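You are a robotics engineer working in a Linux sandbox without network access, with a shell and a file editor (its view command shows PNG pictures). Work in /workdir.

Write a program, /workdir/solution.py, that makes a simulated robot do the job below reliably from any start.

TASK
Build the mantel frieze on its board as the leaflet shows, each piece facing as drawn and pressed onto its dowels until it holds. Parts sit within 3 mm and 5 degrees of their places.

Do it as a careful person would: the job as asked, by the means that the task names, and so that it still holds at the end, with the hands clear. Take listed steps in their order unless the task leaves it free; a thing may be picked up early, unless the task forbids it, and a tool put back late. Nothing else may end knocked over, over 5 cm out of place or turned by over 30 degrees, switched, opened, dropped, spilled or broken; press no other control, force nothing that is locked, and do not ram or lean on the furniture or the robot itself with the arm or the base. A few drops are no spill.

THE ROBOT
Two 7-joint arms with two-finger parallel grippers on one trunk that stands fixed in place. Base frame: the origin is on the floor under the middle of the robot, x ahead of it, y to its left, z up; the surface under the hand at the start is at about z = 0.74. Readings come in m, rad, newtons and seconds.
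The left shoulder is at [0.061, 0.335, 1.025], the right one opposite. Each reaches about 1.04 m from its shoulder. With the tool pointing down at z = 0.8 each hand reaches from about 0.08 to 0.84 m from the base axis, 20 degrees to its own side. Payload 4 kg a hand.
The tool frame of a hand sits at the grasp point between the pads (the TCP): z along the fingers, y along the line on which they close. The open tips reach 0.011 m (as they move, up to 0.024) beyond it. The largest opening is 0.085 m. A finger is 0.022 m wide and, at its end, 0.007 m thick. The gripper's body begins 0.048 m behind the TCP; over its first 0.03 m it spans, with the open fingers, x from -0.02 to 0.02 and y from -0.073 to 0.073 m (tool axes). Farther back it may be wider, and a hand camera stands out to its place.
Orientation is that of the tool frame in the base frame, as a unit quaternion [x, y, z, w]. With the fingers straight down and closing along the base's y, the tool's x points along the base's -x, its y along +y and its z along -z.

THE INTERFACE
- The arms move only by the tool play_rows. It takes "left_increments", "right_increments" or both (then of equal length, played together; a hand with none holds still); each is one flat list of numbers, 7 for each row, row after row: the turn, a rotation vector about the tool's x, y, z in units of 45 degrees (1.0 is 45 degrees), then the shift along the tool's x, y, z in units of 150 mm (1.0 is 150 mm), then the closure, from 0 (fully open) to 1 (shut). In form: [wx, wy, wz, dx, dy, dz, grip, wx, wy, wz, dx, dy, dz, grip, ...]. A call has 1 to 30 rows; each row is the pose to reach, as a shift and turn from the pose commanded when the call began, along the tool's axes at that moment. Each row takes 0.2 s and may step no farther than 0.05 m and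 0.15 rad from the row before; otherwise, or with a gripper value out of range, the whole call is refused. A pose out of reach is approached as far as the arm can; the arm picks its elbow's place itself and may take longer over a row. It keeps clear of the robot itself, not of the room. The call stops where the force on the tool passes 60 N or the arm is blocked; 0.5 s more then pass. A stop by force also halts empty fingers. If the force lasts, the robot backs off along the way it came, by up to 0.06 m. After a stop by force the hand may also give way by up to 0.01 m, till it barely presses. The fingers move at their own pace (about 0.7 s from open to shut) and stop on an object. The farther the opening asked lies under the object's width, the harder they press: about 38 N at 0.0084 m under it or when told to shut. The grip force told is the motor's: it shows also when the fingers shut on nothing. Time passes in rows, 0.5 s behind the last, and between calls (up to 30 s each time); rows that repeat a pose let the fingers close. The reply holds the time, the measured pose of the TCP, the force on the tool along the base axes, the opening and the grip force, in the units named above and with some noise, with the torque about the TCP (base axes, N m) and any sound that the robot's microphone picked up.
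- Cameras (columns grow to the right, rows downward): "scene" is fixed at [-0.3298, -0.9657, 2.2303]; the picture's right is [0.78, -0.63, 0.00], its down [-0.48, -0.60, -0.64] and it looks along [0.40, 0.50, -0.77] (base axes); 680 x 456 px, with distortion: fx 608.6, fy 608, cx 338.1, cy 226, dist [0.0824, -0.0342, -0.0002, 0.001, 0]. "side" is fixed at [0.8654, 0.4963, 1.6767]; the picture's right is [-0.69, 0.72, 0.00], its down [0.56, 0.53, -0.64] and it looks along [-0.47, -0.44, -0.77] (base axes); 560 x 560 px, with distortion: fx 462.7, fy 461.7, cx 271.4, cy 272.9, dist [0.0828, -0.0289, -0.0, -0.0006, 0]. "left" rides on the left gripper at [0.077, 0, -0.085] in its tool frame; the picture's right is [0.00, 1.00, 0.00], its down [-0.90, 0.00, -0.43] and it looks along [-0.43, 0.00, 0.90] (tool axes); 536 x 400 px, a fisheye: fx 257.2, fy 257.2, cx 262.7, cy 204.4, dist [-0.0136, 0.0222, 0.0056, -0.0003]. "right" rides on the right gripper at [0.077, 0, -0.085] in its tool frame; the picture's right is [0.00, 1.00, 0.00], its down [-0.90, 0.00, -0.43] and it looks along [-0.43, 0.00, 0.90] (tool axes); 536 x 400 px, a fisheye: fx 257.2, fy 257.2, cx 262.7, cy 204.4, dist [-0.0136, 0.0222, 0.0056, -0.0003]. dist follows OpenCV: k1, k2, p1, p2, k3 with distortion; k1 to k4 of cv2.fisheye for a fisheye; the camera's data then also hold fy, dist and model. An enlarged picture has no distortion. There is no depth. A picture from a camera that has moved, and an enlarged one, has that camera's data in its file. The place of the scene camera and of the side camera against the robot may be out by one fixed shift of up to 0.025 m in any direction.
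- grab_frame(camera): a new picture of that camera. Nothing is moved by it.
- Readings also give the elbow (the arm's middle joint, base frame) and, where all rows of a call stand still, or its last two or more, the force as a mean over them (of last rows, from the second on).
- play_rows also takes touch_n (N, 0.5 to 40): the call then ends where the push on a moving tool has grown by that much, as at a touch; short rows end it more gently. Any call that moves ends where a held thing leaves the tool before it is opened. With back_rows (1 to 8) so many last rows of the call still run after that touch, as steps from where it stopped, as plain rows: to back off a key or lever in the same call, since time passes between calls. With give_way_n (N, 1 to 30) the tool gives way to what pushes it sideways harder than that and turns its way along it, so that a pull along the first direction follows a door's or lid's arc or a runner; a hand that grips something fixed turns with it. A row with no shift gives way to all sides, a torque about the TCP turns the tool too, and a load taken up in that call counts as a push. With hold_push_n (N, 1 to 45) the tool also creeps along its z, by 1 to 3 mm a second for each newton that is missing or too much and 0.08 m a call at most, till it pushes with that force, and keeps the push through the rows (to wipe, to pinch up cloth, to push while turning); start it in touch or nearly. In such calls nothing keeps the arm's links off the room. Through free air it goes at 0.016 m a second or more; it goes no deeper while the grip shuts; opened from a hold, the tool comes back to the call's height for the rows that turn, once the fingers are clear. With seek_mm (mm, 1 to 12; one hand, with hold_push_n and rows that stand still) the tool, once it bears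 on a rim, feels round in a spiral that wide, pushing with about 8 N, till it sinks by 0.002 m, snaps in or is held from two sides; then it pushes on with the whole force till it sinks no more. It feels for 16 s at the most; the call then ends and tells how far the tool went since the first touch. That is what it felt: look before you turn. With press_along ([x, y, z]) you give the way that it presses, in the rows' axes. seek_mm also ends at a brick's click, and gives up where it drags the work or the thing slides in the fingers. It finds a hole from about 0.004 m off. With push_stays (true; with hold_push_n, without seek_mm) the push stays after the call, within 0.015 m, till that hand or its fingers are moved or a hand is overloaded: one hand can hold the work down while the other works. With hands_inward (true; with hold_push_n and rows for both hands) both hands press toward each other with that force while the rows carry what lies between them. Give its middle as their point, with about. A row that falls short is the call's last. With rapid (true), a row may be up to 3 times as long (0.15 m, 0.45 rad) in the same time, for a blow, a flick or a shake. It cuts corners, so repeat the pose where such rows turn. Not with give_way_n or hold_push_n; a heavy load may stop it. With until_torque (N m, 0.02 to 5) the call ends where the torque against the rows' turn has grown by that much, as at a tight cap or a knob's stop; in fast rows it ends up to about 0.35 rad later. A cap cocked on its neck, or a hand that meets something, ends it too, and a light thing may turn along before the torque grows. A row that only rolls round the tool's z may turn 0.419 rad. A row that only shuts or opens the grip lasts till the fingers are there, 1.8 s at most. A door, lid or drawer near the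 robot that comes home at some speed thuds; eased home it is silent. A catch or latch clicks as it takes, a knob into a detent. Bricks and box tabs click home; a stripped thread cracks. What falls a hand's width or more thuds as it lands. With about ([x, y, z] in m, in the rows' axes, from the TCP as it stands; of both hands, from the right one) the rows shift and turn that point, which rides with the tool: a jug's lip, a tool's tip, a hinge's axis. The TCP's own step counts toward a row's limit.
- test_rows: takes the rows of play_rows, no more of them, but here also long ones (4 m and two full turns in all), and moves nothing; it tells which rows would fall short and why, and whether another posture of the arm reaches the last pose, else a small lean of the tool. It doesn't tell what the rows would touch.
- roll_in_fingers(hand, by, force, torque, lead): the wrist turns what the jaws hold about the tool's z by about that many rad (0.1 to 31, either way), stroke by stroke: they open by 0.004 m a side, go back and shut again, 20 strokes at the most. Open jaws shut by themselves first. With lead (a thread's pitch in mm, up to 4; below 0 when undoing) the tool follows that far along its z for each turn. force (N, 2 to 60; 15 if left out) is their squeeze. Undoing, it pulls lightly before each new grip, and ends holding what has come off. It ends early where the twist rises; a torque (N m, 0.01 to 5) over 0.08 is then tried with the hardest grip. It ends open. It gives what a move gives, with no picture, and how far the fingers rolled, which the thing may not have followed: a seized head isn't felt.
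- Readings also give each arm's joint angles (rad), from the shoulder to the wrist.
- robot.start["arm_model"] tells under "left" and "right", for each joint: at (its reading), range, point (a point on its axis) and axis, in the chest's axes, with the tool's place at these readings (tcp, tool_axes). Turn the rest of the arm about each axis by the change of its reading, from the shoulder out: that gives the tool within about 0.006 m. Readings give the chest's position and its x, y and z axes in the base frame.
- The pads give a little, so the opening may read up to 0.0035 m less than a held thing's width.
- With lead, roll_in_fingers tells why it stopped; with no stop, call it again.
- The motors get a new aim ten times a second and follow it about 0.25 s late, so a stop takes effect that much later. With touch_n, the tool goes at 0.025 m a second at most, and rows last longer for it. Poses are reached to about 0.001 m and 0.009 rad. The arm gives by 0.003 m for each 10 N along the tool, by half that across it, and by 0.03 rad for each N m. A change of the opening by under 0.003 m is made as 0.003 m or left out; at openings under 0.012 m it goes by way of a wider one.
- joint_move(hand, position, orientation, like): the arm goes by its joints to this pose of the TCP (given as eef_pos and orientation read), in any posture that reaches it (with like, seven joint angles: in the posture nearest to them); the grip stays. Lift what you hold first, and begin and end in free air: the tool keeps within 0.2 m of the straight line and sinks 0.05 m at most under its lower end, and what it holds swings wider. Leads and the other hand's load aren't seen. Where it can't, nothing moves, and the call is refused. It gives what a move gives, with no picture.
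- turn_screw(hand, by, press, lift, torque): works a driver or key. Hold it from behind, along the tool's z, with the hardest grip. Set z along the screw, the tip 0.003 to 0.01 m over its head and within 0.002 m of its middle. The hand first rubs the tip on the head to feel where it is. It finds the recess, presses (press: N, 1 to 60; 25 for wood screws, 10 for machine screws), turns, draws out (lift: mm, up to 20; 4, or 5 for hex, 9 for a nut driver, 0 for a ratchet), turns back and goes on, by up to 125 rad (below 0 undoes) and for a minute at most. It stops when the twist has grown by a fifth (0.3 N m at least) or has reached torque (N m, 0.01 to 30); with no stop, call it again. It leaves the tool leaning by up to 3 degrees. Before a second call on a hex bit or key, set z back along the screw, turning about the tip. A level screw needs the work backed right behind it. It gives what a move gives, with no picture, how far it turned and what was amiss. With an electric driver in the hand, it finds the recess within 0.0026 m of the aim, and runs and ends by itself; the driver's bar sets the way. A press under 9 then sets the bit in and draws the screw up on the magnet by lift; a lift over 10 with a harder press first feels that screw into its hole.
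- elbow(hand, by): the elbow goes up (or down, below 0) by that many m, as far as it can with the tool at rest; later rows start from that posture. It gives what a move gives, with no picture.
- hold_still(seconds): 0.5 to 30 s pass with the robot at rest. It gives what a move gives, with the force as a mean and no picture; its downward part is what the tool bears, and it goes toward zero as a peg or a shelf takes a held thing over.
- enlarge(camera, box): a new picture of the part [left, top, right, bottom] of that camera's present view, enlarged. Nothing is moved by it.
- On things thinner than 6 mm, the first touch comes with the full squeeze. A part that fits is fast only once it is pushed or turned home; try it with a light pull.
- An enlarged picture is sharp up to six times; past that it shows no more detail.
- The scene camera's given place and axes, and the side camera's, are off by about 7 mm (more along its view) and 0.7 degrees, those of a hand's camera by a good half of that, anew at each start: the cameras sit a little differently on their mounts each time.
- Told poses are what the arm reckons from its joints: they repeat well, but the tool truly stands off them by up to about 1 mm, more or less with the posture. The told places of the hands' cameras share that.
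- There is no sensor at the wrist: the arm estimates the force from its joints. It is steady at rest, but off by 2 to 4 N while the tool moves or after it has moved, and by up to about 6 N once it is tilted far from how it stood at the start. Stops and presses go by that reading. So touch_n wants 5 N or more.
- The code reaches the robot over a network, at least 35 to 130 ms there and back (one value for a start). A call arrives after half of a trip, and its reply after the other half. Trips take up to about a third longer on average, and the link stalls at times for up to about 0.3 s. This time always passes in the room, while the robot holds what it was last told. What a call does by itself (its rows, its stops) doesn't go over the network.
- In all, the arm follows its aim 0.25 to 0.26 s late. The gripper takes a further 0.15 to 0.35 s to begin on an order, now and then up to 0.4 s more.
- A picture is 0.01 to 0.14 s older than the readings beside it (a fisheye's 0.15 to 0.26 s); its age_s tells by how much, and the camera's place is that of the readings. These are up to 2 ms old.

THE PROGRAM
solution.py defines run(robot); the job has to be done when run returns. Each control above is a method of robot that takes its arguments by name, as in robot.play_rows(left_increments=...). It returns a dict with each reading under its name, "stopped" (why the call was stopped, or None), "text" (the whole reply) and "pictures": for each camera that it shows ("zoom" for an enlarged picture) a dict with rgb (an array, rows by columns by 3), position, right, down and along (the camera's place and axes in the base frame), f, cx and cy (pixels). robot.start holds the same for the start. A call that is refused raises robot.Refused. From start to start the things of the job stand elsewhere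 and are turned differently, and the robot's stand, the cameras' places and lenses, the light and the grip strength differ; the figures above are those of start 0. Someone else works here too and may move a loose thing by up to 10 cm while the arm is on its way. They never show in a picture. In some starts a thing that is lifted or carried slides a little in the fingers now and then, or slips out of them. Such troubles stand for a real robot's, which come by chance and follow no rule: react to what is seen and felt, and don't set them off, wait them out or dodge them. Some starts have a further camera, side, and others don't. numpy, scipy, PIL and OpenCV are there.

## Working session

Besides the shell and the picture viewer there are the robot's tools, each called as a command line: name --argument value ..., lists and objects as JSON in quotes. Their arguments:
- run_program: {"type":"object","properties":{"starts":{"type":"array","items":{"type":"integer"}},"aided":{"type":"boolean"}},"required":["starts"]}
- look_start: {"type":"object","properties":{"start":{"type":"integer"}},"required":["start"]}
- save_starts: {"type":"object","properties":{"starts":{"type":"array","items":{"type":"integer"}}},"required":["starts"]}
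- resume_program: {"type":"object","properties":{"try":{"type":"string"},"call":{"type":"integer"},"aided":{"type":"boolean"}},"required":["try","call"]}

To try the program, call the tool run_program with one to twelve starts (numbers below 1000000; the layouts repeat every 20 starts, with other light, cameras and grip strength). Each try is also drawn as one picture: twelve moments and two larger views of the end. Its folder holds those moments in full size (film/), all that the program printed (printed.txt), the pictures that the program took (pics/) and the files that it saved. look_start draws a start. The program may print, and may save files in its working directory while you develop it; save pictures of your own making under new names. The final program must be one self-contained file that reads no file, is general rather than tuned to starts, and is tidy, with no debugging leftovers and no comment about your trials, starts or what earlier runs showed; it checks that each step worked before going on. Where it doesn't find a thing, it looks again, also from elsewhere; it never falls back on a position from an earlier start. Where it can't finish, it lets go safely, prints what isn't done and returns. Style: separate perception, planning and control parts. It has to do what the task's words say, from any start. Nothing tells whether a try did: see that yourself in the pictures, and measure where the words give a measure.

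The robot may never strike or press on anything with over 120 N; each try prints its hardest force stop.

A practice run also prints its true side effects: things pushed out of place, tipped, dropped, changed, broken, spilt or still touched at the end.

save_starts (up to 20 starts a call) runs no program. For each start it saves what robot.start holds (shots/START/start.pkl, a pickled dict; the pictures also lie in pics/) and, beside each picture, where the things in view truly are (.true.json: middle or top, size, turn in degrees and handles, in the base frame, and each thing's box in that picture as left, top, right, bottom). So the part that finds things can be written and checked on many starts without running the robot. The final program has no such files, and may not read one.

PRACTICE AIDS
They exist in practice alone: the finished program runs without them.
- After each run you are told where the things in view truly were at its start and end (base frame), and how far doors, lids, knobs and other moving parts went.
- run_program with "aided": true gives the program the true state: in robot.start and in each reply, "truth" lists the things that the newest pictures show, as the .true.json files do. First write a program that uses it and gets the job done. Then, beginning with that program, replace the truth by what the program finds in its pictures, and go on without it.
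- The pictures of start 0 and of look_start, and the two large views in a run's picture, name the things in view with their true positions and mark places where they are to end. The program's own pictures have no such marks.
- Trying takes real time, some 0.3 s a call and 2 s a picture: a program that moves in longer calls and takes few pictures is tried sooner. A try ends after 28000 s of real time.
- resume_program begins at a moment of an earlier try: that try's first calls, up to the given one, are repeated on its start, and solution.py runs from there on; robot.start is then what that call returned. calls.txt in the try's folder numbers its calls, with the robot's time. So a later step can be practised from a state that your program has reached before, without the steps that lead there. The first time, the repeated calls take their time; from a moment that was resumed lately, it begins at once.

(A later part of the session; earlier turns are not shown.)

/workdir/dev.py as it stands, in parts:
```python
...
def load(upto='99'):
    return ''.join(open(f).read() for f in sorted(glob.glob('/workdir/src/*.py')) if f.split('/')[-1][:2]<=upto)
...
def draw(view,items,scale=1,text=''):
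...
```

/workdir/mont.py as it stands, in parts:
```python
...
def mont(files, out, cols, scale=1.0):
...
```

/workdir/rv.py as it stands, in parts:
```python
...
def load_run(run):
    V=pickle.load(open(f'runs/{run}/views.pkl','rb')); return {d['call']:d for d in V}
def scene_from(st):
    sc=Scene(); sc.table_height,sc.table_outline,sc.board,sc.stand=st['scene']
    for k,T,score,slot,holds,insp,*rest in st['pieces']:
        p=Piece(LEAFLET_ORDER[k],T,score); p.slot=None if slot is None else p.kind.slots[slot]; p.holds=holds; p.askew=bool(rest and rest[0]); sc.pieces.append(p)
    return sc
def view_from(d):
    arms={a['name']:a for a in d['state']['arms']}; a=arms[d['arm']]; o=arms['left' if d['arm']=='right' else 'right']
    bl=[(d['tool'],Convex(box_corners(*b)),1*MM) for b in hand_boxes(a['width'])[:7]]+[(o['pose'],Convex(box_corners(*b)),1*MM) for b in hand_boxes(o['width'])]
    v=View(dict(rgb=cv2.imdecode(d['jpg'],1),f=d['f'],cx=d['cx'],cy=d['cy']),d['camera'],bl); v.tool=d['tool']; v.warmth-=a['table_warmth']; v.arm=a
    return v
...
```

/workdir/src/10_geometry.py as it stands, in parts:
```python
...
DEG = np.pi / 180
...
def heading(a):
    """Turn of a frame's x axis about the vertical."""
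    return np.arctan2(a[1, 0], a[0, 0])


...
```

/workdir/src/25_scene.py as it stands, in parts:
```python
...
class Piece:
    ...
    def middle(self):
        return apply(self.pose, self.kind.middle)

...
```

```bash
cd /workdir; cat src/20_parts.py src/25_scene.py; cat dev.py; cat t4.py
```

```text
# ======================================================================================
# The kit and the leaflet (sizes in mm).  The board's frame lies in the middle of its face,
# x toward the cornice, y along the frieze, z up.  A piece's frame lies in its underside,
# between its dowel holes, and is parallel to the board's when the piece is in its place.
# ======================================================================================

BOARD_HALF = np.array([89.0, 215.0])
BOARD_THICKNESS = 18.0
FRAME_WIDTH = 14.0
DOWEL_HEIGHT = 8.1
HOME_HEIGHT = 0.4           # of the underside of a piece that is pressed home
THICK_DOWEL, THIN_DOWEL = 3.8, 2.85
COLUMNS = (180.0, 60.0, -60.0, -180.0)


def rectangle(half_a, half_b, middle=0.0):
    return np.array([(-1, -1), (1, -1), (1, 1), (-1, 1)]) * (half_a, half_b) + (middle, 0)


def add_bevelled_bar(shape, half_x, height, bevel, middle=0.0):
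    outline = rectangle(half_x, 24, middle)
    top = rectangle(half_x - bevel, 24 - bevel, middle)
    shape.add_loft([ring(outline, 2, 0), ring(outline, 2, height - bevel), ring(top, 2, height)])


def grooved_block_shape():
    shape, outline = Shape(), [(-24, 0), (24, 0)]
    for y in (16, 0, -16):
        ridge = [(y + 8, 10.5), (y + 4, 14), (y - 4, 14)]
        outline += ridge
        section = [(y - 8, 0), (y + 8, 0), *ridge, (y - 8, 10.5)]
        shape.solids.append(Convex(np.vstack([ring(section, 0, -35), ring(section, 0, 24)])))
    outline.append((-24, 10.5))
    shape.add_loft([ring(outline, 0, -35), ring(outline, 0, 24)], caps=(True, False), solid=False)
    add_bevelled_bar(shape, 5.5, 17, 0.5, middle=29.5)
    x, y, z = shape.edges[:, :3].T / MM
    shape.edges = shape.edges[(np.abs(x - 24) > 0.01) | (z > 10.5)]     # the cap has no seam
    return shape


def rosette_shape():
    shape = Shape()
    section = [(21, 0), (21, 10.4), (19.5, 13), (17.5, 13), (15.5, 10), (12.5, 10), (10.8, 12.5),
               (9, 12.5), (7, 10.3), (5, 13.3)]
    rings = [ring(circle(radius, 32), 2, z) for radius, z in section]
    shape.add_loft(rings, solid=False)
    shape.solids.append(Convex(np.vstack([rings[0], ring(circle(21, 32), 2, 10)])))
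    shoulder = np.abs(shape.edges[:, 2] - 10.4 * MM) < 0.01 * MM
    shape.edges[shoulder, 12] = 0       # rounded: it only shows in outline
    return shape


def toothed_strip_shape():
    shape = Shape()
    add_bevelled_bar(shape, 6.5, 16, 0.7)
    for y in np.arange(-20, 21, 8):
        shape.add_loft([ring(circle(3.55, 16) + (y, 11.5), 0, -16.5),
                        ring(circle(2.2, 16) + (y, 11.5), 0, -6.5)], caps=(True, False))
    return shape


def tall_block_shape():
    shape = Shape()
    outline = [(-24, 0), (24, 0), (24, 31), (21, 34), (-21, 34), (-24, 31)]
    shape.add_loft([ring(outline, 0, -7), ring(outline, 0, 7)])
    return shape


def strip_shape(top):
    """A long strip, from the (x, z) points of its upper side in order of rising x."""
    shape, length = Shape(), BOARD_HALF[1]
    outline = [(0, top[0][0])] + [(z, x) for x, z in top] + [(0, top[-1][0])]
    shape.add_loft([ring(outline, 1, -length), ring(outline, 1, length)], solid=False)
    for (x0, z0), (x1, z1) in zip(top, top[1:]):
        if x1 > x0:
            section = [(0, x0), (0, x1), (z0, x0), (z1, x1)]
            shape.solids.append(Convex(np.vstack([ring(section, 1, -length), ring(section, 1, length)])))
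    return shape


class Kind:
    """One kind of piece: its shape, its dowel holes, and the places it takes on the board."""

    def __init__(self, name, shape, boxes, downs, pinches, crown, holes, dowel, row, columns,
                 turns=1, away=0, is_dark=False):
        self.name, self.shape, self.dowel, self.is_dark = name, shape, dowel, is_dark
        self.pinches = pinches                          # axes to close the fingers on, with costs
        self.crown = np.array(crown) * MM               # where to press it home
        self.boxes = np.array(boxes, float) * MM        # (low, high) corners; the first is gripped
        self.low, self.high = self.boxes[:, 0].min(0), self.boxes[:, 1].max(0)
        self.middle = (self.low + self.high) / 2
        self.hull = Convex(shape.corners)
        self.holes = np.array(holes, float)
        self.slots = [shift(row * MM, y * MM, HOME_HEIGHT * MM) for y in columns]
        self.symmetries = [turn(EZ, 2 * np.pi * k / turns) for k in range(turns)]
        self.away = away        # along x, the side that is clear of neighbours when it goes on
        self.is_long = self.high[1] > 0.1
        self.rests = [self.resting_on(down) for down in downs]      # upright comes first
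        for hole in self.holes:
            rim = ring(circle(dowel + 0.3, 16) + hole, 2, 0)
            for a, b in zip(rim, np.roll(rim, -1, 0)):
                shape.add_edge(a, b, -EZ, -EZ, True)

    def resting_on(self, down):
        """The piece's pose with this direction down and its middle over the origin of a level top."""
        tipped = tipped_onto(down)
        return shift(*-apply(tipped, self.middle)[:2], -apply(tipped, self.hull.corners)[:, 2].min()) @ tipped

    def cover(self, place):
        """About the area of table that it covers in this pose."""
        return 0.8 * ConvexHull(apply(place, self.hull.corners)[:, :2]).volume

    def nearest_rest(self, place):
        return max(self.rests, key=lambda rest: rest[2, :3] @ place[2, :3])

    def settled(self, place, height):
        """The pose nearest to this one in which the piece rests on a level top at that height."""
        rest = self.nearest_rest(place)
        return shift(*apply(place, self.middle)[:2], height) @ turn(EZ, heading(place @ inverse(rest))) @ rest


QUARTER_ROUND = [(4 - 12 * np.cos(a), 14 + 12 * np.sin(a)) for a in np.arange(7) * 15 * DEG]
CORNICE_TOP = [(-15, 38), (-3, 38), (-3, 40), (0, 40), (2, 43), (9, 47), (11, 52), (15, 52)]

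GROOVED = Kind("grooved block", grooved_block_shape(),
               boxes=[((-35, -24, 0), (35, 24, 11)), ((-35, -24, 0), (35, 24, 14)),
                      ((24, -24, 0), (35, 24, 17))],
               downs=[-EZ, (-0.05, 0, 1), EY, -EY], pinches={1: 0, 0: 0.3, 2: 1.5}, crown=(0, 0, 14),
               holes=[(-18, 0), (18, 0)], dowel=THICK_DOWEL, row=-7.7, columns=COLUMNS)
ROSETTE = Kind("rosette", rosette_shape(),
               boxes=[((-21, -7, 0), (21, 7, 10.5)), ((-19.5, -19.5, 0), (19.5, 19.5, 13.3))],
               downs=[-EZ, EZ], pinches={0: 0, 2: 1.5}, crown=(0, 0, 13.3),
               holes=[(0, 0)], dowel=THICK_DOWEL, row=-7.7, columns=(120, 0, -120), turns=12,
               is_dark=True)
BAND = Kind("dark band", strip_shape([(-7, 21), (-6, 22), (6, 22), (7, 21)]),
            boxes=[((-7, -215, 0), (7, 215, 22))],
            downs=[-EZ, EX], pinches={0: 0, 2: 0.5}, crown=(0, 0, 22),
            holes=[(0, -120), (0, 120)], dowel=THIN_DOWEL, row=-50.3, columns=(0,), turns=2, away=-1,
            is_dark=True)
TOOTHED = Kind("toothed strip", toothed_strip_shape(),
               boxes=[((-6.5, -24, 0), (6.5, 24, 16)), ((-16.5, -24, 8), (0, 24, 15))],
               downs=[-EZ, EZ, EX, EY, -EY], pinches={1: 0, 0: 1.5, 2: 1}, crown=(0, 0, 16),
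               holes=[(0, -14), (0, 14)], dowel=THIN_DOWEL, row=-64.4, columns=COLUMNS, away=-1)
MOULDING = Kind("rounded moulding", strip_shape(QUARTER_ROUND + [(8, 26)]),
                boxes=[((-8, -215, 0), (8, 215, 15)), ((-6, -215, 0), (8, 215, 22)),
                       ((-3, -215, 0), (8, 215, 26))],
                downs=[-EZ, EX, -EX], pinches={0: 0, 2: 1.5}, crown=(4.5, 0, 26),
                holes=[(0, -150), (0, 150)], dowel=THIN_DOWEL, row=36.0, columns=(0,), away=1)
TALL = Kind("tall block", tall_block_shape(),
            boxes=[((-7, -24, 0), (7, 24, 31)), ((-7, -22, 0), (7, 22, 34))],
            downs=[-EZ, EX, EZ, EY], pinches={1: 0, 0: 0.3, 2: 0.3}, crown=(0, 0, 34),
            holes=[(0, -14), (0, 14)], dowel=THIN_DOWEL, row=51.6, columns=COLUMNS, turns=2, away=1)
CORNICE = Kind("cornice", strip_shape(CORNICE_TOP),
               boxes=[((-15, -215, 0), (15, 215, 38)), ((-3, -215, 0), (15, 215, 46)),
                      ((8, -215, 0), (15, 215, 52))],
               downs=[-EZ, EX, -EX], pinches={0: 0, 2: 3}, crown=(13, 0, 52),
               holes=[(0, -120), (0, 120)], dowel=THICK_DOWEL, row=74.2, columns=(0,), away=1)

LEAFLET_ORDER = (GROOVED, ROSETTE, BAND, TOOTHED, MOULDING, TALL, CORNICE)
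SMALL_KINDS = tuple(kind for kind in LEAFLET_ORDER if not kind.is_long)
LONG_KINDS = tuple(kind for kind in LEAFLET_ORDER if kind.is_long)
DOWELS = np.array([(*(slot[:2, 3] / MM + hole), kind.dowel)
                   for kind in LEAFLET_ORDER for slot in kind.slots for hole in kind.holes])


def board_outline():
    shape, corners = Shape(), ring(rectangle(*BOARD_HALF), 2, 0)
    for a, b in zip(corners, np.roll(corners, -1, 0)):
        shape.add_edge(a, b, EZ, unit(np.cross(b - a, EZ)), spacing=2.5 * MM)
    return shape


LEAFLET_WIDTH = 0.40
BOARD_OUTLINE = board_outline()
BOARD_BOX = np.array([(*-BOARD_HALF, -BOARD_THICKNESS), (*BOARD_HALF, 0)]) * MM
FRAME_BOX = BOARD_BOX + np.array([(-FRAME_WIDTH, -FRAME_WIDTH, 0), (FRAME_WIDTH, FRAME_WIDTH, -4)]) * MM


# The robot's trunk in the base frame, and the hand in its tool frame.

TRUNK_BOX = np.array([(-0.2, -0.42, 0.0), (0.13, 0.42, 1.6)])
MAX_OPENING = 0.0853


def finger_reach(opening):
    """How far the fingertips stand beyond the TCP: they swing on links as they close."""
    return np.sqrt(0.0575 ** 2 - (opening / 2 - 0.0055) ** 2) - 0.033


def hand_boxes(opening, slack=0.0):
    """(low, high) corners of boxes round the hand; the slack is room for the fingers to open by."""
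    inner, outer, tip = opening / 2, (opening + slack) / 2, finger_reach(opening)
    fingers = [((-half_width, near, tip - back), (half_width, far, tip - front))
               for thickness, front, back, half_width in ((0.0072, 0, 0.007, 0.011),
                                                          (0.0145, 0.007, 0.038, 0.011),
                                                          (0.0400, 0.038, 0.073, 0.019))
               for near, far in ((inner, outer + thickness), (-outer - thickness, -inner))]
    return np.array(fingers + [((-0.020, -0.073, -0.110), (0.020, 0.073, -0.048)),      # links
                               ((-0.040, -0.042, -0.250), (0.040, 0.042, -0.105)),      # body
                               ((-0.057, -0.018, -0.130), (-0.035, 0.018, -0.087)),     # plug
                               ((0.040, -0.015, -0.130), (0.100, 0.015, -0.090)),       # camera
                               ((0.035, -0.049, -0.182), (0.088, 0.049, -0.146)),       # bracket
                               ((-0.052, -0.052, -0.360), (0.052, 0.052, -0.250))])     # wrist


# ======================================================================================
# The scene: what is believed to be where
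# ======================================================================================

class Piece:
    def __init__(self, kind, place, score=0.0):
        self.kind, self.pose, self.score = kind, place, score
        self.slot = None        # its place on the board, once it sits there
        self.move = None        # the move that brought it there
        self.holds = False      # pressed home
        self.inspected = False
        self.askew = False      # it has fallen, and does not rest flat on the table

    @property
    def middle(self):
        return apply(self.pose, self.kind.middle)

    def outline_points(self):
        return apply(self.pose, self.kind.shape.edges[::25, :3])

    def blockers(self, margin=0.5 * MM):
        return [(self.pose, self.kind.hull, margin)]


class Scene:
    """The table, the board, the leaflet's stand and the pieces, in the base frame."""

    def __init__(self):
        self.table_height = 0.74
        self.table_outline = None
        self.board = None
        self.stand = []         # (frame, box) round the leaflet's stand, if it was seen
        self.pieces = []

    @property
    def loose(self):
        return [piece for piece in self.pieces if piece.slot is None]

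    @property
    def placed(self):
        return [piece for piece in self.pieces if piece.slot is not None]

    def free_slots(self, kind):
        return [slot for slot in kind.slots if not any(piece.slot is slot for piece in self.pieces)]

    def surplus(self, kind):
        return sum(piece.kind is kind for piece in self.pieces) - len(kind.slots)

    def forget(self, pieces):
        self.pieces = [piece for piece in self.pieces if piece not in pieces]

    def set_board(self, board):
        self.board = board
        for piece in self.placed:
            piece.pose = board @ piece.slot

    def inside_table(self, points):
        """How far these points lie inside the table's edge."""
        corners = self.table_outline
        sides = unit(np.roll(corners, -1, 0) - corners)
        inward = np.c_[-sides[:, 1], sides[:, 0]]
        return (np.asarray(points)[..., :2] @ inward.T - (corners * inward).sum(1)).min(-1)

    def obstacles(self, without=None, further=()):
        """Boxes round everything that stands on the table."""
        groups = [(np.eye(4), [TRUNK_BOX]), *self.stand, *further]
        if self.board is not None:
            dowels = [((x - r, y - r, 0), (x + r, y + r, DOWEL_HEIGHT)) for x, y, r in DOWELS]
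            groups.append((self.board, [BOARD_BOX, FRAME_BOX, *np.array(dowels) * MM]))
        return Boxes(groups + [(piece.pose, piece.kind.boxes) for piece in self.pieces if piece is not without])

    def stand_blockers(self):
        return [(frame, Convex(box_corners(*box)), 2 * MM) for frame, boxes in self.stand for box in boxes]

    def fixed_blockers(self):
        board = [(self.board, Convex(box_corners(*box)), 2 * MM) for box in (BOARD_BOX, FRAME_BOX)]
        return board + self.stand_blockers() + self.blockers(self.placed, 2 * MM)

    @staticmethod
    def blockers(pieces, margin=0.5 * MM):
        return [blocker for piece in pieces for blocker in piece.blockers(margin)]

    def near(self, piece, distance):
        """The other pieces that come within about this distance of it."""
        return [other for other in self.pieces if other is not piece
                and min(a.kind.hull.distance(apply(inverse(a.pose), b.middle))
                        for a, b in ((piece, other), (other, piece))) < distance]


import glob,pickle,sys,time
def load(upto='99'):
    return ''.join(open(f).read() for f in sorted(glob.glob('/workdir/src/*.py')) if f.split('/')[-1][:2]<=upto)
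exec(compile(load(),'built','exec'))
np.set_printoptions(precision=4,suppress=True,linewidth=170)
from mont import mont
def draw(view,items,scale=1,text=''):
    im=cv2.resize(view.rgb[...,::-1],None,fx=scale,fy=scale,interpolation=cv2.INTER_CUBIC)
    for k,(shape,place) in enumerate(items):
        p,_=shape.visible_edges(apply(inverse(place),view.eye)); p=apply(place,p); p=p[view.shows(p)]
        for q in (view.project(p)+0.5)*scale-0.5:
            cv2.circle(im,(int(q[0]*16),int(q[1]*16)),10,[(0,255,0),(255,0,255),(0,255,255)][k%3],-1,cv2.LINE_AA,4)
    cv2.putText(im,text,(5,18),0,0.55,(0,0,255),2)
    return im
from t3 import *
import os
def get(s):
    f=f'data/scene{s}.pkl'
    if not os.path.exists(f):
        V=views_of(s); sc,o=scene_of(V); recal(V,sc); sc.stand=Overview(V,.74).stand(sc.board)
        P=WoodMap(V,sc,sc.table_outline.min(0),sc.table_outline.max(0)).pieces()
        pickle.dump((sc.table_outline,sc.board,sc.stand,[(LEAFLET_ORDER.index(p.kind),p.pose) for p in P]),open(f,'wb'))
        print([sum(p.kind is k for p in P) for k in LEAFLET_ORDER])
    sc=Scene(); sc.table_outline,sc.board,sc.stand,P=pickle.load(open(f,'rb'))
    for k,T in P:
        k=LEAFLET_ORDER[k]; r=k.nearest_rest(T); m=apply(T,k.middle)
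        sc.pieces.append(Piece(k,shift(m[0],m[1],.74)@turn(EZ,heading(T@inverse(r)))@r))
    return sc
if __name__=='__main__':
  t=time.time(); pl=None
  for s in eval(sys.argv[1]):
    sc=get(s); st=pickle.load(open(f'shots/{s}/start.pkl','rb')); arms=[Arm(n,st) for n in('left','right')]
    if pl is None: t=time.time(); pl=Planner(sc,arms); print(time.time()-t,[len(g.poses) for g in pl.grips.values()])
    pl.scene,pl.arms=sc,arms; out=[]; t=time.time()
    for k in LEAFLET_ORDER:
        o=k.name[:4]+':'
        for p in [p for p in sc.loose if p.kind is k]:
            if not sc.free_slots(k): break
            for n in range(5):
                m=pl.next_move(p)
                if m is None: o+=' NONE'; p.slot=sc.free_slots(k)[0]; break
                o+=f" {m.arm.name[0]}{m.width*1e3:.0f}/{tilt_of(m.start@m.hold)/DEG:.0f}/{tilt_of(m.goal@m.hold)/DEG:.0f}"
                p.pose=m.goal
                if m.slot is not None: p.slot=m.slot; break
            p.pose=sc.board@p.slot; m and setattr(m.arm,'aim',m.goal@m.hold); pp=pl.press_pose(p,np.zeros(2),m and m.arm)
            o+=(f" P{pp[0].name[0]}{tilt_of(pp[1])/DEG:.0f}" if pp else ' NOPRESS')+','
        out.append(o)
    print(s,round(time.time()-t),sc.board[:2,3],' '.join(out))
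```

```bash
cd /workdir; cat > t9.py <<'E'
from rv import *
R=load_run('021_start9'); d=R[509]; sc=scene_from(d['state'])
for p in sc.pieces: print(p.kind.name,p.slot is not None,p.middle.round(4),round(heading(p.pose)/DEG,1),p.kind.low,p.kind.high)
ims=[]
for c in [504,507]:
    v=view_from(R[c]); ims.append(draw(v,[(p.kind.shape,p.pose) for p in sc.pieces],text=str(c)))
mont(ims,'v/a.png',2,1)
E
python3 t9.py
```

```text
grooved block True [0.5528 0.2295 0.7672] -0.1 [-0.035 -0.024  0.   ] [0.035 0.024 0.017]
grooved block True [0.5525 0.1095 0.767 ] -0.1 [-0.035 -0.024  0.   ] [0.035 0.024 0.017]
grooved block True [ 0.5522 -0.0105  0.7668] -0.1 [-0.035 -0.024  0.   ] [0.035 0.024 0.017]
cornice False [0.4198 0.0352 0.7658] -0.1 [-0.015 -0.215  0.   ] [0.015 0.215 0.052]
tall block False [ 0.3512 -0.2303  0.7468] 161.2 [-0.007 -0.024  0.   ] [0.007 0.024 0.034]
tall block False [ 0.4435 -0.2484  0.7468] -0.5 [-0.007 -0.024  0.   ] [0.007 0.024 0.034]
tall block False [ 0.7364 -0.2327  0.7468] -147.4 [-0.007 -0.024  0.   ] [0.007 0.024 0.034]
grooved block True [ 0.552  -0.1305  0.7665] -0.1 [-0.035 -0.024  0.   ] [0.035 0.024 0.017]
rosette True [0.5526 0.1695 0.7652] -0.1 [-0.021  -0.0195  0.    ] [0.021  0.0195 0.0133]
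rosette True [0.5524 0.0495 0.765 ] -0.1 [-0.021  -0.0195  0.    ] [0.021  0.0195 0.0133]
rosette True [ 0.5521 -0.0705  0.7648] -0.1 [-0.021  -0.0195  0.    ] [0.021  0.0195 0.0133]
dark band True [0.5098 0.0496 0.7693] -0.1 [-0.007 -0.215  0.   ] [0.007 0.215 0.022]
toothed strip True [0.4911 0.2296 0.7666] -0.1 [-0.0165 -0.024   0.    ] [0.0065 0.024  0.016 ]
toothed strip True [0.4908 0.1096 0.7664] -0.1 [-0.0165 -0.024   0.    ] [0.0065 0.024  0.016 ]
toothed strip True [ 0.4905 -0.0104  0.7662] -0.1 [-0.0165 -0.024   0.    ] [0.0065 0.024  0.016 ]
toothed strip True [ 0.4903 -0.1304  0.766 ] -0.1 [-0.0165 -0.024   0.    ] [0.0065 0.024  0.016 ]
rounded moulding False [0.3788 0.0663 0.7528] 0.1 [-0.008 -0.215  0.   ] [0.008 0.215 0.026]
toothed strip False [0.4328 0.2758 0.7478] 108.2 [-0.0165 -0.024   0.    ] [0.0065 0.024  0.016 ]
```

View /workdir/v/a.png

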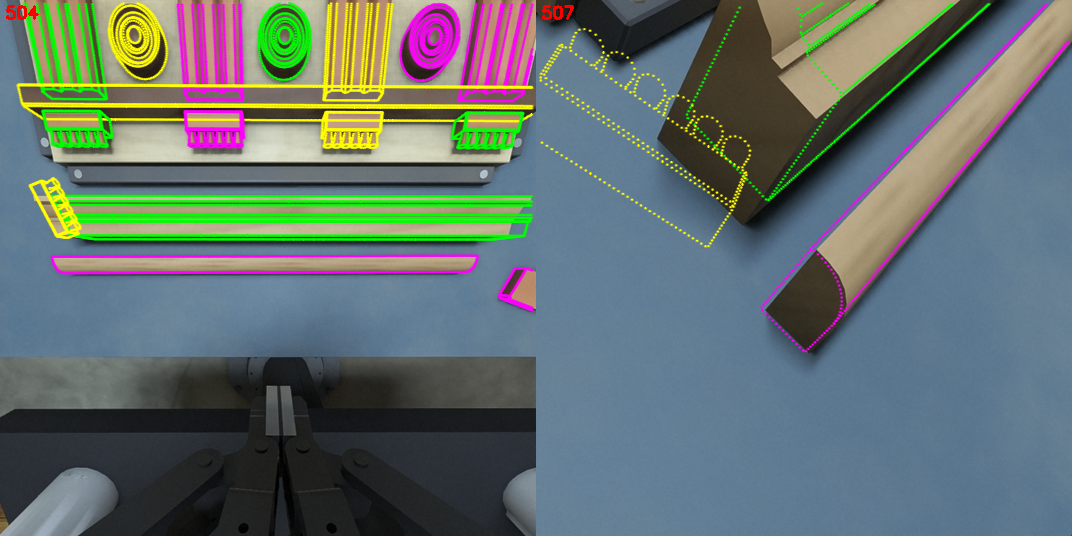

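```bash
cd /workdir; cat src/38_pieces.py src/39_fallen.py
```

```text
# ======================================================================================
# Perception, part 4: loose pieces
# ======================================================================================

class WoodMap:
    """Where pictures show wood on the table: +1 in all of them, -1 not in one of them, 0 unseen."""

    CELL = 1.5 * MM

    def __init__(self, views, scene, low, high):
        self.views, self.scene = views, scene
        self.grid = Grid(low, high, self.CELL, scene.table_height + 3 * MM)
        on_table = scene.inside_table(self.grid.points) > 0.008
        blockers = scene.fixed_blockers()
        self.framed = np.any([self.grid.seen(view) for view in views], 0)
        self.seen = np.array([self.grid.seen(view, blockers) & on_table for view in views])
        wood = np.array([self.grid.lay(view, view.warmth) > 0.36 for view in views])
        self.field = np.where((self.seen & ~wood).any(0), -1, self.seen.any(0)).astype(np.float32)
        self.field[(self.field > 0) & ~grown(grown(self.field > 0, -1), 1)] = 0

    def views_of(self, point):
        column, row = np.clip(np.round((point[:2] - self.grid.low) / self.CELL).astype(int), 0,
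                              np.subtract(self.grid.shape[::-1], 1))
        views = [view for view, seen in zip(self.views, self.seen) if seen[row, column]] or self.views
        return sorted(views, key=lambda view: np.linalg.norm(view.eye[:2] - point[:2]))

    def outline(self, kind, place, views, origin=None, shape=None):
        """The cells that the piece covers in all of these views."""
        origin = self.grid.low if origin is None else origin
        solids = [kind.hull] if kind is not TOOTHED else kind.shape.solids
        common = np.ones(shape or self.grid.shape, bool)
        for view in views:
            mask = np.zeros(common.shape, np.uint8)
            for solid in solids:
                rays = apply(place, solid.corners) - view.eye
                points = view.eye + rays * (self.grid.height - view.eye[2]) / rays[:, 2:]
                fill(mask, (points[:, :2] - origin) / self.CELL)
            common &= mask > 0
        return common

    def compare(self, piece):
        """How much of the piece's outline is in view, how much of that is wood, and of its rim."""
        inside = self.outline(piece.kind, piece.pose, self.views_of(piece.middle))
        rim = grown(inside, 4) & ~grown(inside, 1)
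        whole = piece.kind.cover(piece.pose) / self.CELL ** 2
        seen = (self.field[inside] != 0).sum()
        return (seen / max(inside.sum(), whole), (self.field[inside] > 0).sum() / max(seen, 1),
                (self.field[rim] > 0).sum() / max(rim.sum(), 1))

    def _cover(self, piece):
        return grown(self.outline(piece.kind, piece.pose, self.views_of(piece.middle)), 2)

    def explain(self, piece):
        self.field[self._cover(piece) & (self.field > 0)] = 0

    def is_convincing(self, piece):
        """A small piece that the pictures cut off might be the end of a strip."""
        if piece is None or piece.score < 0.02:
            return False
        return self.compare(piece)[0] > 0.6 if piece.kind.is_long else (
            self.compare(piece)[0] > 0.3 and self.framed[self._cover(piece)].mean() > 0.95)

    def guesses(self, blob):
        """Kinds and poses whose outlines suit this patch of wood, with their merits."""
        cells = np.argwhere(blob)[:, ::-1]
        middle = cells.mean(0).round().astype(int)
        spread, axes = np.linalg.eigh(np.cov(cells.T))
        length, direction = np.sqrt(12 * spread[1]) * self.CELL, np.arctan2(*axes[::-1, 1])
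        centre = np.r_[self.grid.position(middle), self.scene.table_height]
        views = self.views_of(centre)[:3]
        green = self.grid.lay(views[0], views[0].smooth[..., 1])
        around = grown(blob, 10) & (self.field < 0)
        is_dark = around.any() and np.percentile(green[blob], 70) < 0.95 * np.median(green[around])
        found = []
        for kind in LONG_KINDS if length > 0.16 else SMALL_KINDS:
            half = int((np.linalg.norm(kind.high - kind.low) / 2 + 0.025) / self.CELL)
            slack = np.minimum((cells.max(0) - cells.min(0)) // 2 + 2, 60 if kind.is_long else 30)
            patch = cv2.getRectSubPix(np.pad(self.field, 1), tuple(map(int, 2 * (half + slack) + 1)), tuple(middle + 1.0))
            yaws = (direction - np.pi / 2 + np.add.outer([0, np.pi], np.arange(-3, 4) * 0.6 * DEG).ravel()
                    if kind.is_long else [0.0] if kind is ROSETTE else np.arange(0, 360, 12) * DEG)
            for rest in kind.rests:
                scored = []
                for yaw in yaws:
                    place = shift(*centre) @ turn(EZ, yaw) @ rest
                    inside = self.outline(kind, place, views, centre[:2] - half * self.CELL, (2 * half + 1,) * 2)
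                    pattern = (1.6 * inside - 0.6 * grown(inside, 3)).astype(np.float32)
                    _, merit, _, at = cv2.minMaxLoc(cv2.matchTemplate(patch, pattern, cv2.TM_CCORR))
                    scored.append((merit, yaw, shift(*(at - slack) * self.CELL) @ place))
                while scored:
                    merit, yaw, place = max(scored, key=lambda entry: entry[0])
                    found.append((merit * (1 if kind.is_dark == is_dark else 0.7), kind, place))
                    scored = [entry for entry in scored if abs(wrap(entry[1] - yaw)) > 50 * DEG]
        return sorted(found, key=lambda entry: -entry[0]), views

    def identify(self, blob, blockers):
        """The piece that explains a patch of wood best, or None."""
        guesses, views = self.guesses(blob)
        best = None
        for merit, kind, place in guesses[:16]:
            if merit < 0.6 * guesses[0][0]:
                break
            fit = fit_on_table(views, kind, place, blockers)
            piece = Piece(kind, kind.settled(fit.pose, self.scene.table_height))
            _, wood, rim = self.compare(piece)
            piece.score = fit.evidence * (wood * (1 - rim) * merit / guesses[0][0]) ** 2
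            if best is None or piece.score > best.score:
                best = piece
        return best

    def pieces(self):
        """Every piece that the map shows, apart from those already explained."""
        found = []
        while True:
            blob = largest_patch(self.field > 0)
            if blob.sum() * self.CELL ** 2 < 350 * MM ** 2:
                return found
            piece = self.identify(blob, [b for other in found for b in other.blockers()])
            left = (self.field > 0).sum()
            if self.is_convincing(piece):
                found.append(piece)
                self.explain(piece)
            if left - (self.field > 0).sum() < 30:
                self.field[blob] = 0


def read_profile(piece, end_view, views, height):
    """Tell from its end face which strip this is, how it lies and which way it faces."""
    along = np.arctan2(piece.pose[1, 1], piece.pose[0, 1])
    best = -1
    for kind, yaw in itertools.product(LONG_KINDS, (along - np.pi / 2, along + np.pi / 2)):
        for rest in kind.rests:
            fit = fit_on_table([end_view], kind, shift(*piece.middle[:2], height) @ turn(EZ, yaw) @ rest)
            on_end = np.abs(fit.matches[0].points[:, 1]) > kind.high[1] - 0.1 * MM
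            merit = fit.agreement[on_end].sum() / (on_end.sum() + 10) + 0.3 * fit.support
            if merit > best:
                best, found = merit, (kind, kind.settled(fit.pose, height))
    piece.kind = found[0]
    piece.pose = piece.kind.settled(fit_on_table(views, *found).pose, height)


def fit_on_table(views, kind, guess, blockers=(), error=4 * MM):
    """Fit a piece that rests on the table."""
    middle = apply(guess, kind.middle)
    scale = min(np.linalg.norm(view.eye - middle) / view.f for view in views)
    reach = int(np.clip(1.3 * error / scale, 4, 26))
    spread = [error, error, 0.7 * MM, 0.004, 0.004, error / kind.high[1]]
    reaches = [r for r in (reach, 2 * reach // 3, reach // 3) if r > 3] + [3, 3]
    return fit_shape(views, kind.shape, guess, spread, reaches, shift(*middle), blockers, 500)


# ======================================================================================
# Perception, part 5: a piece that has fallen, and may lie on anything at any angle
# ======================================================================================

FOUND = 0.4         # share of a shape's edges that a picture has to bear out


class EdgeMap:
    """The edges of one picture that the known scene does not explain, laid onto a level plane."""

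    CELL = 1.5 * MM
    DIRECTIONS = 8
    CHANCE = 0.2        # what a wrong guess scores

    def __init__(self, view, scene, centre, radius):
        self.view = view
        self.grid, fine = (Grid(centre[:2] - radius, centre[:2] + radius, cell, centre[2])
                           for cell in (self.CELL, self.CELL / 3))
        colours = fine.lay(view, view.smooth)
        dy, dx = np.gradient(colours, axis=(0, 1))
        contrast = 2 * np.sqrt((dx ** 2 + dy ** 2).sum(2)) / (np.linalg.norm(colours, axis=2) + 60)
        across = 0.5 * np.arctan2(2 * (dx * dy).sum(2), (dx ** 2 - dy ** 2).sum(2))
        wood = grown(fine.lay(view, view.warmth) > 0.36, 2)
        fresh = fine.seen(view, scene.stand_blockers()) & ~grown(fine.lay(view, self._known(view, scene)) > 0.3, 3)
        strength, layers = np.clip((contrast - 0.03) / 0.07, 0, 1) * wood, []
        self.edges = (strength * fresh).astype(np.float32)[::3, ::3]
        for angle in np.arange(self.DIRECTIONS) * np.pi / self.DIRECTIONS:
            layer = np.where(fresh, strength * np.sin(across - angle) ** 8, self.CHANCE).astype(np.float32)
            layer = cv2.GaussianBlur(cv2.dilate(layer, np.ones((4, 4), np.uint8)), (0, 0), 1.5)
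            layers.append(layer[::3, ::3] - self.CHANCE)
        self.layers = np.array(layers)

    @staticmethod
    def _known(view, scene):
        """Marks the pixels near the edges of the board, its dowels and the known pieces."""
        mask = np.zeros(view.warmth.shape, np.uint8)
        bodies = [(piece.kind.shape, piece.pose) for piece in scene.pieces] + [(BOARD_OUTLINE, scene.board)]
        for shape, place in bodies:
            points = apply(place, shape.visible_edges(apply(inverse(place), view.eye))[0])
            column, row = view.project(points[view.shows(points, 1)]).round().astype(int).T
            mask[row, column] = 1
        for x, y, radius in DOWELS:
            points = apply(scene.board, np.vstack([ring(circle(radius, 8) + (x, y), 2, z) for z in (0, DOWEL_HEIGHT)]))
            if view.shows(points, 0, scene.blockers(scene.placed)).any():
                fill(mask, view.project(points))
        return grown(mask, 1).astype(np.float32)

    def _cells(self, points):
        rays = points - self.view.eye
        level = self.view.eye + rays * (self.grid.height - self.view.eye[2]) / rays[..., 2:]
        return (level[..., :2] - self.grid.low) / self.CELL

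    def scores(self, shape, place, heights, slack):
        """How well the edges suit the shape, raised by each height and moved by up to slack cells."""
        points, directions = shape.visible_edges(apply(inverse(place), self.view.eye))
        cells = self._cells(apply(place, points))
        run = self._cells(apply(place, points + directions * MM)) - cells
        layer = np.round(np.arctan2(run[:, 1], run[:, 0]) / np.pi * self.DIRECTIONS).astype(int) % self.DIRECTIONS
        parallax = np.round(self._cells(place[:3, 3] + np.outer(heights, EZ)) - self._cells(place[:3, 3])).astype(int)
        reach = slack + np.abs(parallax).max()
        column, row = np.clip(cells.round().astype(int) - reach, 0, len(self.edges) - 2 * reach - 1).T
        total = sliding_window_view(self.layers, (2 * reach + 1,) * 2, (1, 2))[layer, row, column].sum(0)
        column, row = (parallax + reach - slack).T
        return sliding_window_view(total, (2 * slack + 1,) * 2)[row, column] / np.sqrt(len(points) + 1)


def tumbled_attitudes(kind, outward):
    """Every way that a piece may lie, as (pose, point to go by).  A strip is told by its outer end."""
    steps = np.arange(200)
    z, angles = 1 - (2 * steps + 1) / 200, steps * np.pi * (3 - np.sqrt(5)) % (2 * np.pi)
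    downs = np.c_[np.sqrt(1 - z ** 2) * np.cos(angles), np.sqrt(1 - z ** 2) * np.sin(angles), z]
    downs = [*downs[angles < 2 * np.pi / len(kind.symmetries)], -EZ, EZ]
    yaws = np.arange(0, 360, 12) * DEG
    if kind.is_long:
        downs = [turn(EY, roll * DEG)[:3, 2] for roll in range(0, 360, 10)]
        yaws = np.arctan2(outward[1], outward[0]) + np.add.outer([90, -90], np.arange(-24, 25, 4)).ravel() * DEG
    for down, yaw in itertools.product(downs, yaws):
        attitude = turn(EZ, yaw) @ tipped_onto(down)
        yield attitude, kind.middle + kind.is_long * 0.19 * np.sign(attitude[:3, 1] @ outward) * EY


def is_possible(scene, piece):
    """Whether the piece keeps out of the table, the board and the other pieces."""
    points = np.vstack([piece.outline_points(), piece.middle])
    solids = [(other.pose, solid) for other in scene.near(piece, 0.08) for solid in other.kind.shape.solids]
    solids.append((scene.board, Convex(box_corners(*BOARD_BOX))))
    return (points[:, 2].min() > scene.table_height - 2 * MM
            and all(solid.distance(apply(inverse(place), points)).min() > -2.5 * MM for place, solid in solids))


def fit_freely(scene, views, piece, error, about):
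    """Fit a piece that need not lie level; its turns are taken about the given point."""
    scale = min(np.linalg.norm(view.eye - about) / view.f for view in views)
    reach = int(np.clip(1.3 * error / scale, 4, 26))
    return fit_shape(views, piece.kind.shape, piece.pose, [error] * 3 + [error / 0.025] * 3,
                     [r for r in (reach, reach, 2 * reach // 3, reach // 3) if r > 3] + [3, 3], shift(*about),
                     scene.blockers(scene.near(piece, 0.08)), 400)


def search_window(scene, maps, kind, centre, outward, slack):
    """The best fit of a piece of this kind whose point to go by lies near the centre, or None."""
    heights, shapes, guesses = np.arange(-20, 41, 4) * MM, {}, []
    for attitude, point in tumbled_attitudes(kind, outward):
        shape = shapes.get(point[1]) or shapes.setdefault(point[1], kind.shape.thinned(point, 0.05, 260))
        place = shift(*centre) @ attitude @ shift(*-point)
        total = sum(each.scores(shape, shift(*centre) @ attitude, heights, slack) for each in maps)
        level, row, column = np.unravel_index(total.argmax(), total.shape)
        move = np.array([(column - slack) * EdgeMap.CELL, (row - slack) * EdgeMap.CELL, heights[level]])
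        guesses.append((total.max(), shift(*move) @ place, centre + move))
    guesses.sort(key=lambda guess: -guess[0])
    best = None
    for _ in range(25):
        _, place, point = guesses[0]
        guesses = [guess for guess in guesses if turn_between(place, guess[1]) > 20 * DEG] or guesses
        fit = fit_freely(scene, [each.view for each in maps], Piece(kind, place), 4 * MM, point)
        if is_possible(scene, Piece(kind, fit.pose)) and (best is None or fit.evidence > best.evidence):
            best = fit
    return best


def find_fallen(scene, views, kind, point, outward=EY):
    """A piece of this kind, in any pose near the point (for a strip: its outer end), or None."""
    centre = np.r_[point[:2], scene.table_height + 0.025]
    maps = [EdgeMap(view, scene, centre, 0.24) for view in views]
    places = maps[0].grid.points
    distance = np.linalg.norm(places - centre, axis=2)
    busy = cv2.GaussianBlur(sum(each.edges for each in maps), (0, 0), 10) * (distance < 0.14)
    for _ in range(1 if kind.is_long else 3):
        spot = centre if kind.is_long else places.reshape(-1, 3)[busy.argmax()]
        fit = search_window(scene, maps, kind, spot, outward, 45 if kind.is_long else 20)
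        if fit and fit.support > FOUND:
            return Piece(kind, fit.pose, fit.evidence)
        busy[np.linalg.norm(places - spot, axis=2) < 0.04] = 0
    return None
```

```bash
cd /workdir; cat src/30_fit.py; cat > t10.py <<'E'
import json,glob
for s in range(20):
    th={}
    for f in glob.glob(f'shots/{s}/**/*.true.json',recursive=True):
        d=json.load(open(f)); d=d if isinstance(d,list) else d.get('things',d)
        for t in d:
            if any(k in t['name'] for k in('band','mould','cornice')): th[t['name']]=t
    if s==0: print(list(th.values())[0])
    print(s,' | '.join(f"{t['name'][:7]} {t['middle'][0]:.3f} {t['middle'][1]:.3f} {t['middle'][2]:.3f} {t.get('turn',t.get('turned'))}" for t in sorted(th.values(),key=lambda t:t['middle'][0])))
E
python3 t10.py
```

```text
# ======================================================================================
# Perception, part 1: pictures, and fitting a shape's edges to them
# ======================================================================================

def told_camera_pose(picture):
    axes = np.column_stack([picture["right"], picture["down"], picture["along"]])
    return pose(Rotation.from_matrix(axes).as_matrix(), picture["position"])


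class View:
    """An enlarged (pinhole) picture, with the camera's pose and the solids that may block it."""

    def __init__(self, picture, camera=None, blockers=()):
        self.rgb = picture["rgb"]
        self.f = float(picture["f"])
        self.centre = np.array([picture["cx"], picture["cy"]], float)
        self.size = np.array(self.rgb.shape[1::-1])
        self.camera = told_camera_pose(picture) if camera is None else camera
        self.blockers = list(blockers)      # (pose, Convex, margin)
        self.smooth = cv2.GaussianBlur(self.rgb.astype(np.float32), (0, 0), 0.8)
        self.warmth = np.log((self.smooth[..., 0] + 8) / (self.smooth[..., 2] + 8))

    @property
    def eye(self):
        return self.camera[:3, 3]

    def project(self, points):
        local = apply(inverse(self.camera), points)
        return self.f * local[..., :2] / np.maximum(local[..., 2:], 1e-4) + self.centre

    def on_level(self, pixels, height):
        """Where the pixels' rays meet the horizontal plane at that height."""
        flat = (np.asarray(pixels, float) - self.centre) / self.f
        rays = np.concatenate([flat, np.ones_like(flat[..., :1])], -1) @ self.camera[:3, :3].T
        return self.eye + rays * (height - self.eye[2]) / np.minimum(rays[..., 2:], -1e-3)

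    def shows(self, points, border=3, blockers=()):
        pixels = self.project(points)
        seen = ((pixels > border) & (pixels < self.size - 1 - border)).all(1)
        for place, solid, margin in itertools.chain(self.blockers, blockers):
            back = inverse(place)
            seen[seen] = ~solid.hides(apply(back, self.eye), apply(back, points[seen]), margin)
        return seen

    def sample(self, pixels, image=None):
        pixels = pixels.astype(np.float32)
        return cv2.remap(self.smooth if image is None else image, pixels[..., 0], pixels[..., 1],
                         cv2.INTER_LINEAR, borderMode=cv2.BORDER_REPLICATE)


class EdgeMatches:
    """For each visible edge point of a shape, the nearest clear edge in one picture."""

    def __init__(self, view, shape, place, reach, blockers=(), limit=700):
        self.view = view
        points, directions = shape.visible_edges(apply(inverse(place), view.eye))
        seen = np.flatnonzero(view.shows(apply(place, points), reach + 3, blockers))
        self.length = len(seen) * Shape.SPACING
        if len(seen) > limit:
            seen = seen[np.linspace(0, len(seen) - 1, limit).astype(int)]
        self.points = points[seen]
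        pixels = view.project(apply(place, self.points))
        along = view.project(apply(place, self.points + directions[seen] * 0.1 * MM)) - pixels
        along = unit(along)
        self.normals = np.c_[-along[:, 1], along[:, 0]]
        self.offsets, self.weights = np.zeros((2, len(seen)))
        if len(seen):
            self._search(pixels, along, reach)
        self.targets = (pixels * self.normals).sum(1) + self.offsets

    def _search(self, pixels, along, reach):
        steps = np.arange(-reach - 2, reach + 3.0)
        lines = pixels[:, None] + steps[:, None] * self.normals[:, None]
        profile = sum(self.view.sample(lines + k * along[:, None]) for k in (-2, 0, 2)) / 3
        slope = np.linalg.norm(profile[:, 2:] - profile[:, :-2], axis=2)
        contrast = slope / (np.linalg.norm(profile[:, 1:-1], axis=2) + 60)
        before, here, after = slope[:, :-2], slope[:, 1:-1], slope[:, 2:]
        strength = np.minimum(contrast[:, 1:-1], 0.2) * ((here >= before) & (here > after))
        nearness = np.exp(-0.5 * (steps[2:-2] / (0.6 * reach)) ** 2)
        best = (np.sqrt(strength) * nearness * (strength > 0.02)).argmax(1)
        at = np.arange(len(best)), best
        bend = np.minimum(before[at] - 2 * here[at] + after[at], -1e-6)
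        self.offsets = steps[2:-2][best] + np.clip(0.5 * (before[at] - after[at]) / bend, -0.5, 0.5)
        self.weights = np.clip((strength[at] - 0.02) / 0.06, 0, 1)

    def linearise(self, place):
        """Pixel errors, and their derivatives by a twist in the shape's own frame."""
        relative = inverse(self.view.camera) @ place
        local = apply(relative, self.points)
        flat = local[:, :2] / local[:, 2:]
        errors = ((self.view.f * flat + self.view.centre) * self.normals).sum(1) - self.targets
        slope = np.c_[self.normals, -(self.normals * flat).sum(1)] * self.view.f / local[:, 2:]
        slope = slope @ relative[:3, :3]
        return errors, np.c_[slope, np.cross(self.points, slope)]


class Fit:
    """Pose fitted to pictures from a first guess.

    match(pose, reach) gives the matches for one round. The spread holds the standard
    deviations of the guess, as a twist in the frame 'about' (its own frame by default)."""

    PIXEL_NOISE = 1.5

    def __init__(self, match, guess, spread, reaches, about=None):
        self.pose = guess.copy()
        frame = np.eye(4) if about is None else inverse(about) @ guess
        lever = np.cross(frame[:3, 3], frame[:3, :3].T).T
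        adjoint = np.block([[frame[:3, :3], lever], [np.zeros((3, 3)), frame[:3, :3]]])
        scaled = adjoint / np.asarray(spread, float)[:, None]
        prior = scaled.T @ scaled
        for reach in reaches:
            self.matches = match(self.pose, reach)
            weights = np.concatenate([m.weights for m in self.matches])
            for scale in (0.6 * reach, 0.35 * reach, 0.25 * reach):
                errors, slopes = map(np.concatenate,
                                     zip(*[m.linearise(self.pose) for m in self.matches]))
                trust = weights / (1 + (errors / scale) ** 2) ** 2 / self.PIXEL_NOISE ** 2
                self.information = slopes.T @ (slopes * trust[:, None])
                pull = slopes.T @ (trust * errors) + prior @ to_twist(inverse(guess) @ self.pose)
                self.pose = self.pose @ from_twist(-np.linalg.solve(self.information + prior, pull))
        self.covariance = np.linalg.inv(self.information + prior)
        self.agreement = np.minimum(weights, 1) * np.exp(-0.5 * errors ** 2)
        self.support = self.agreement.sum() / max(len(errors), 1)

    @property
    def evidence(self):
        """Length of the edges that were found, less a share of all that should have shown."""
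        return (self.support - 0.18) * np.mean([m.length for m in self.matches])


def fit_shape(views, shape, guess, spread, reaches=(14, 8, 5, 3, 3), about=None, blockers=(), limit=700):
    def match(place, reach):
        return [EdgeMatches(view, shape, place, reach, blockers, limit) for view in views]
    return Fit(match, guess, spread, reaches, about)


{'name': 'dark flat band', 'centre': [0.314, -0.102, 0.751], 'size': [0.43, 0.014, 0.022], 'yaw': -86.0, 'tilt': 0, 'foot_top_z': [0.74, 0.762], 'box': [34, 43, 255, 106]}Traceback (most recent call last):
  File "/workdir/t10.py", line 9, in <module>
    print(s,' | '.join(f"{t['name'][:7]} {t['middle'][0]:.3f} {t['middle'][1]:.3f} {t['middle'][2]:.3f} {t.get('turn',t.get('turned'))}" for t in sorted(th.values(),key=lambda t:t['middle'][0])))
                                                                                                                                                  ~~~~~~^^^^^^^^^^^^^^^^^^^^^^^^^^^^^^^^^^^^^^^^^
  File "/workdir/t10.py", line 9, in <lambda>
    print(s,' | '.join(f"{t['name'][:7]} {t['middle'][0]:.3f} {t['middle'][1]:.3f} {t['middle'][2]:.3f} {t.get('turn',t.get('turned'))}" for t in sorted(th.values(),key=lambda t:t['middle'][0])))
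                                                                                                                                                                                  ~^^^^^^^^^^
KeyError: 'middle'
```

```bash
cd /workdir; sed -i "s/'middle'/'centre'/g; s/t.get('turn',t.get('turned'))/t['yaw']/" t10.py; python3 t10.py | tail -20; free -g; nproc
```

```text
0 dark fl 0.314 -0.102 0.751 -86.0 | rounded 0.364 -0.044 0.753 -89.0
1 dark fl 0.360 0.075 0.751 -89.0 | rounded 0.408 0.080 0.753 -91.0
2 dark fl 0.323 -0.085 0.751 -91.0 | rounded 0.366 -0.050 0.753 -90.0
3 dark fl 0.260 0.061 0.751 -90.0 | rounded 0.302 0.026 0.753 -90.0
4 dark fl 0.306 0.012 0.751 -87.0 | rounded 0.363 -0.001 0.753 -90.0
5 dark fl 0.332 -0.018 0.751 -90.0 | rounded 0.366 0.000 0.753 -90.0
6 dark fl 0.454 0.006 0.751 -93.0 | rounded 0.503 0.021 0.753 -91.0
7 dark fl 0.261 -0.025 0.751 -90.0 | rounded 0.314 -0.032 0.753 -90.0
8 dark fl 0.422 0.104 0.751 -91.0 | rounded 0.464 0.102 0.753 -92.0
9 dark fl 0.329 0.050 0.751 -88.0 | rounded 0.378 0.066 0.753 -90.0
10 dark fl 0.410 -0.040 0.751 -88.0 | rounded 0.456 -0.103 0.753 -91.0
11 dark fl 0.386 0.024 0.751 90.0 | rounded 0.416 0.000 0.753 -90.0
12 dark fl 0.310 0.024 0.751 -92.0 | rounded 0.368 0.018 0.753 -93.0
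13 dark fl 0.353 -0.074 0.751 -87.0 | rounded 0.415 -0.053 0.753 -88.0
14 dark fl 0.366 0.008 0.751 -92.0 | rounded 0.407 -0.008 0.753 -90.0
15 dark fl 0.352 -0.076 0.751 -88.0 | rounded 0.414 -0.082 0.753 -92.0
16 dark fl 0.377 0.108 0.751 -92.0 | rounded 0.416 0.100 0.753 -90.0
17 dark fl 0.416 -0.123 0.751 -95.0 | rounded 0.467 0.014 0.753 -90.0
18 dark fl 0.379 -0.034 0.751 -90.0 | rounded 0.416 -0.050 0.753 -90.0
19 dark fl 0.304 0.110 0.751 -90.0 | rounded 0.366 0.100 0.753 -90.0
               total        used        free      shared  buff/cache   available
Mem:               3           0           3           0           0           3
Swap:              0           0           0
2
```

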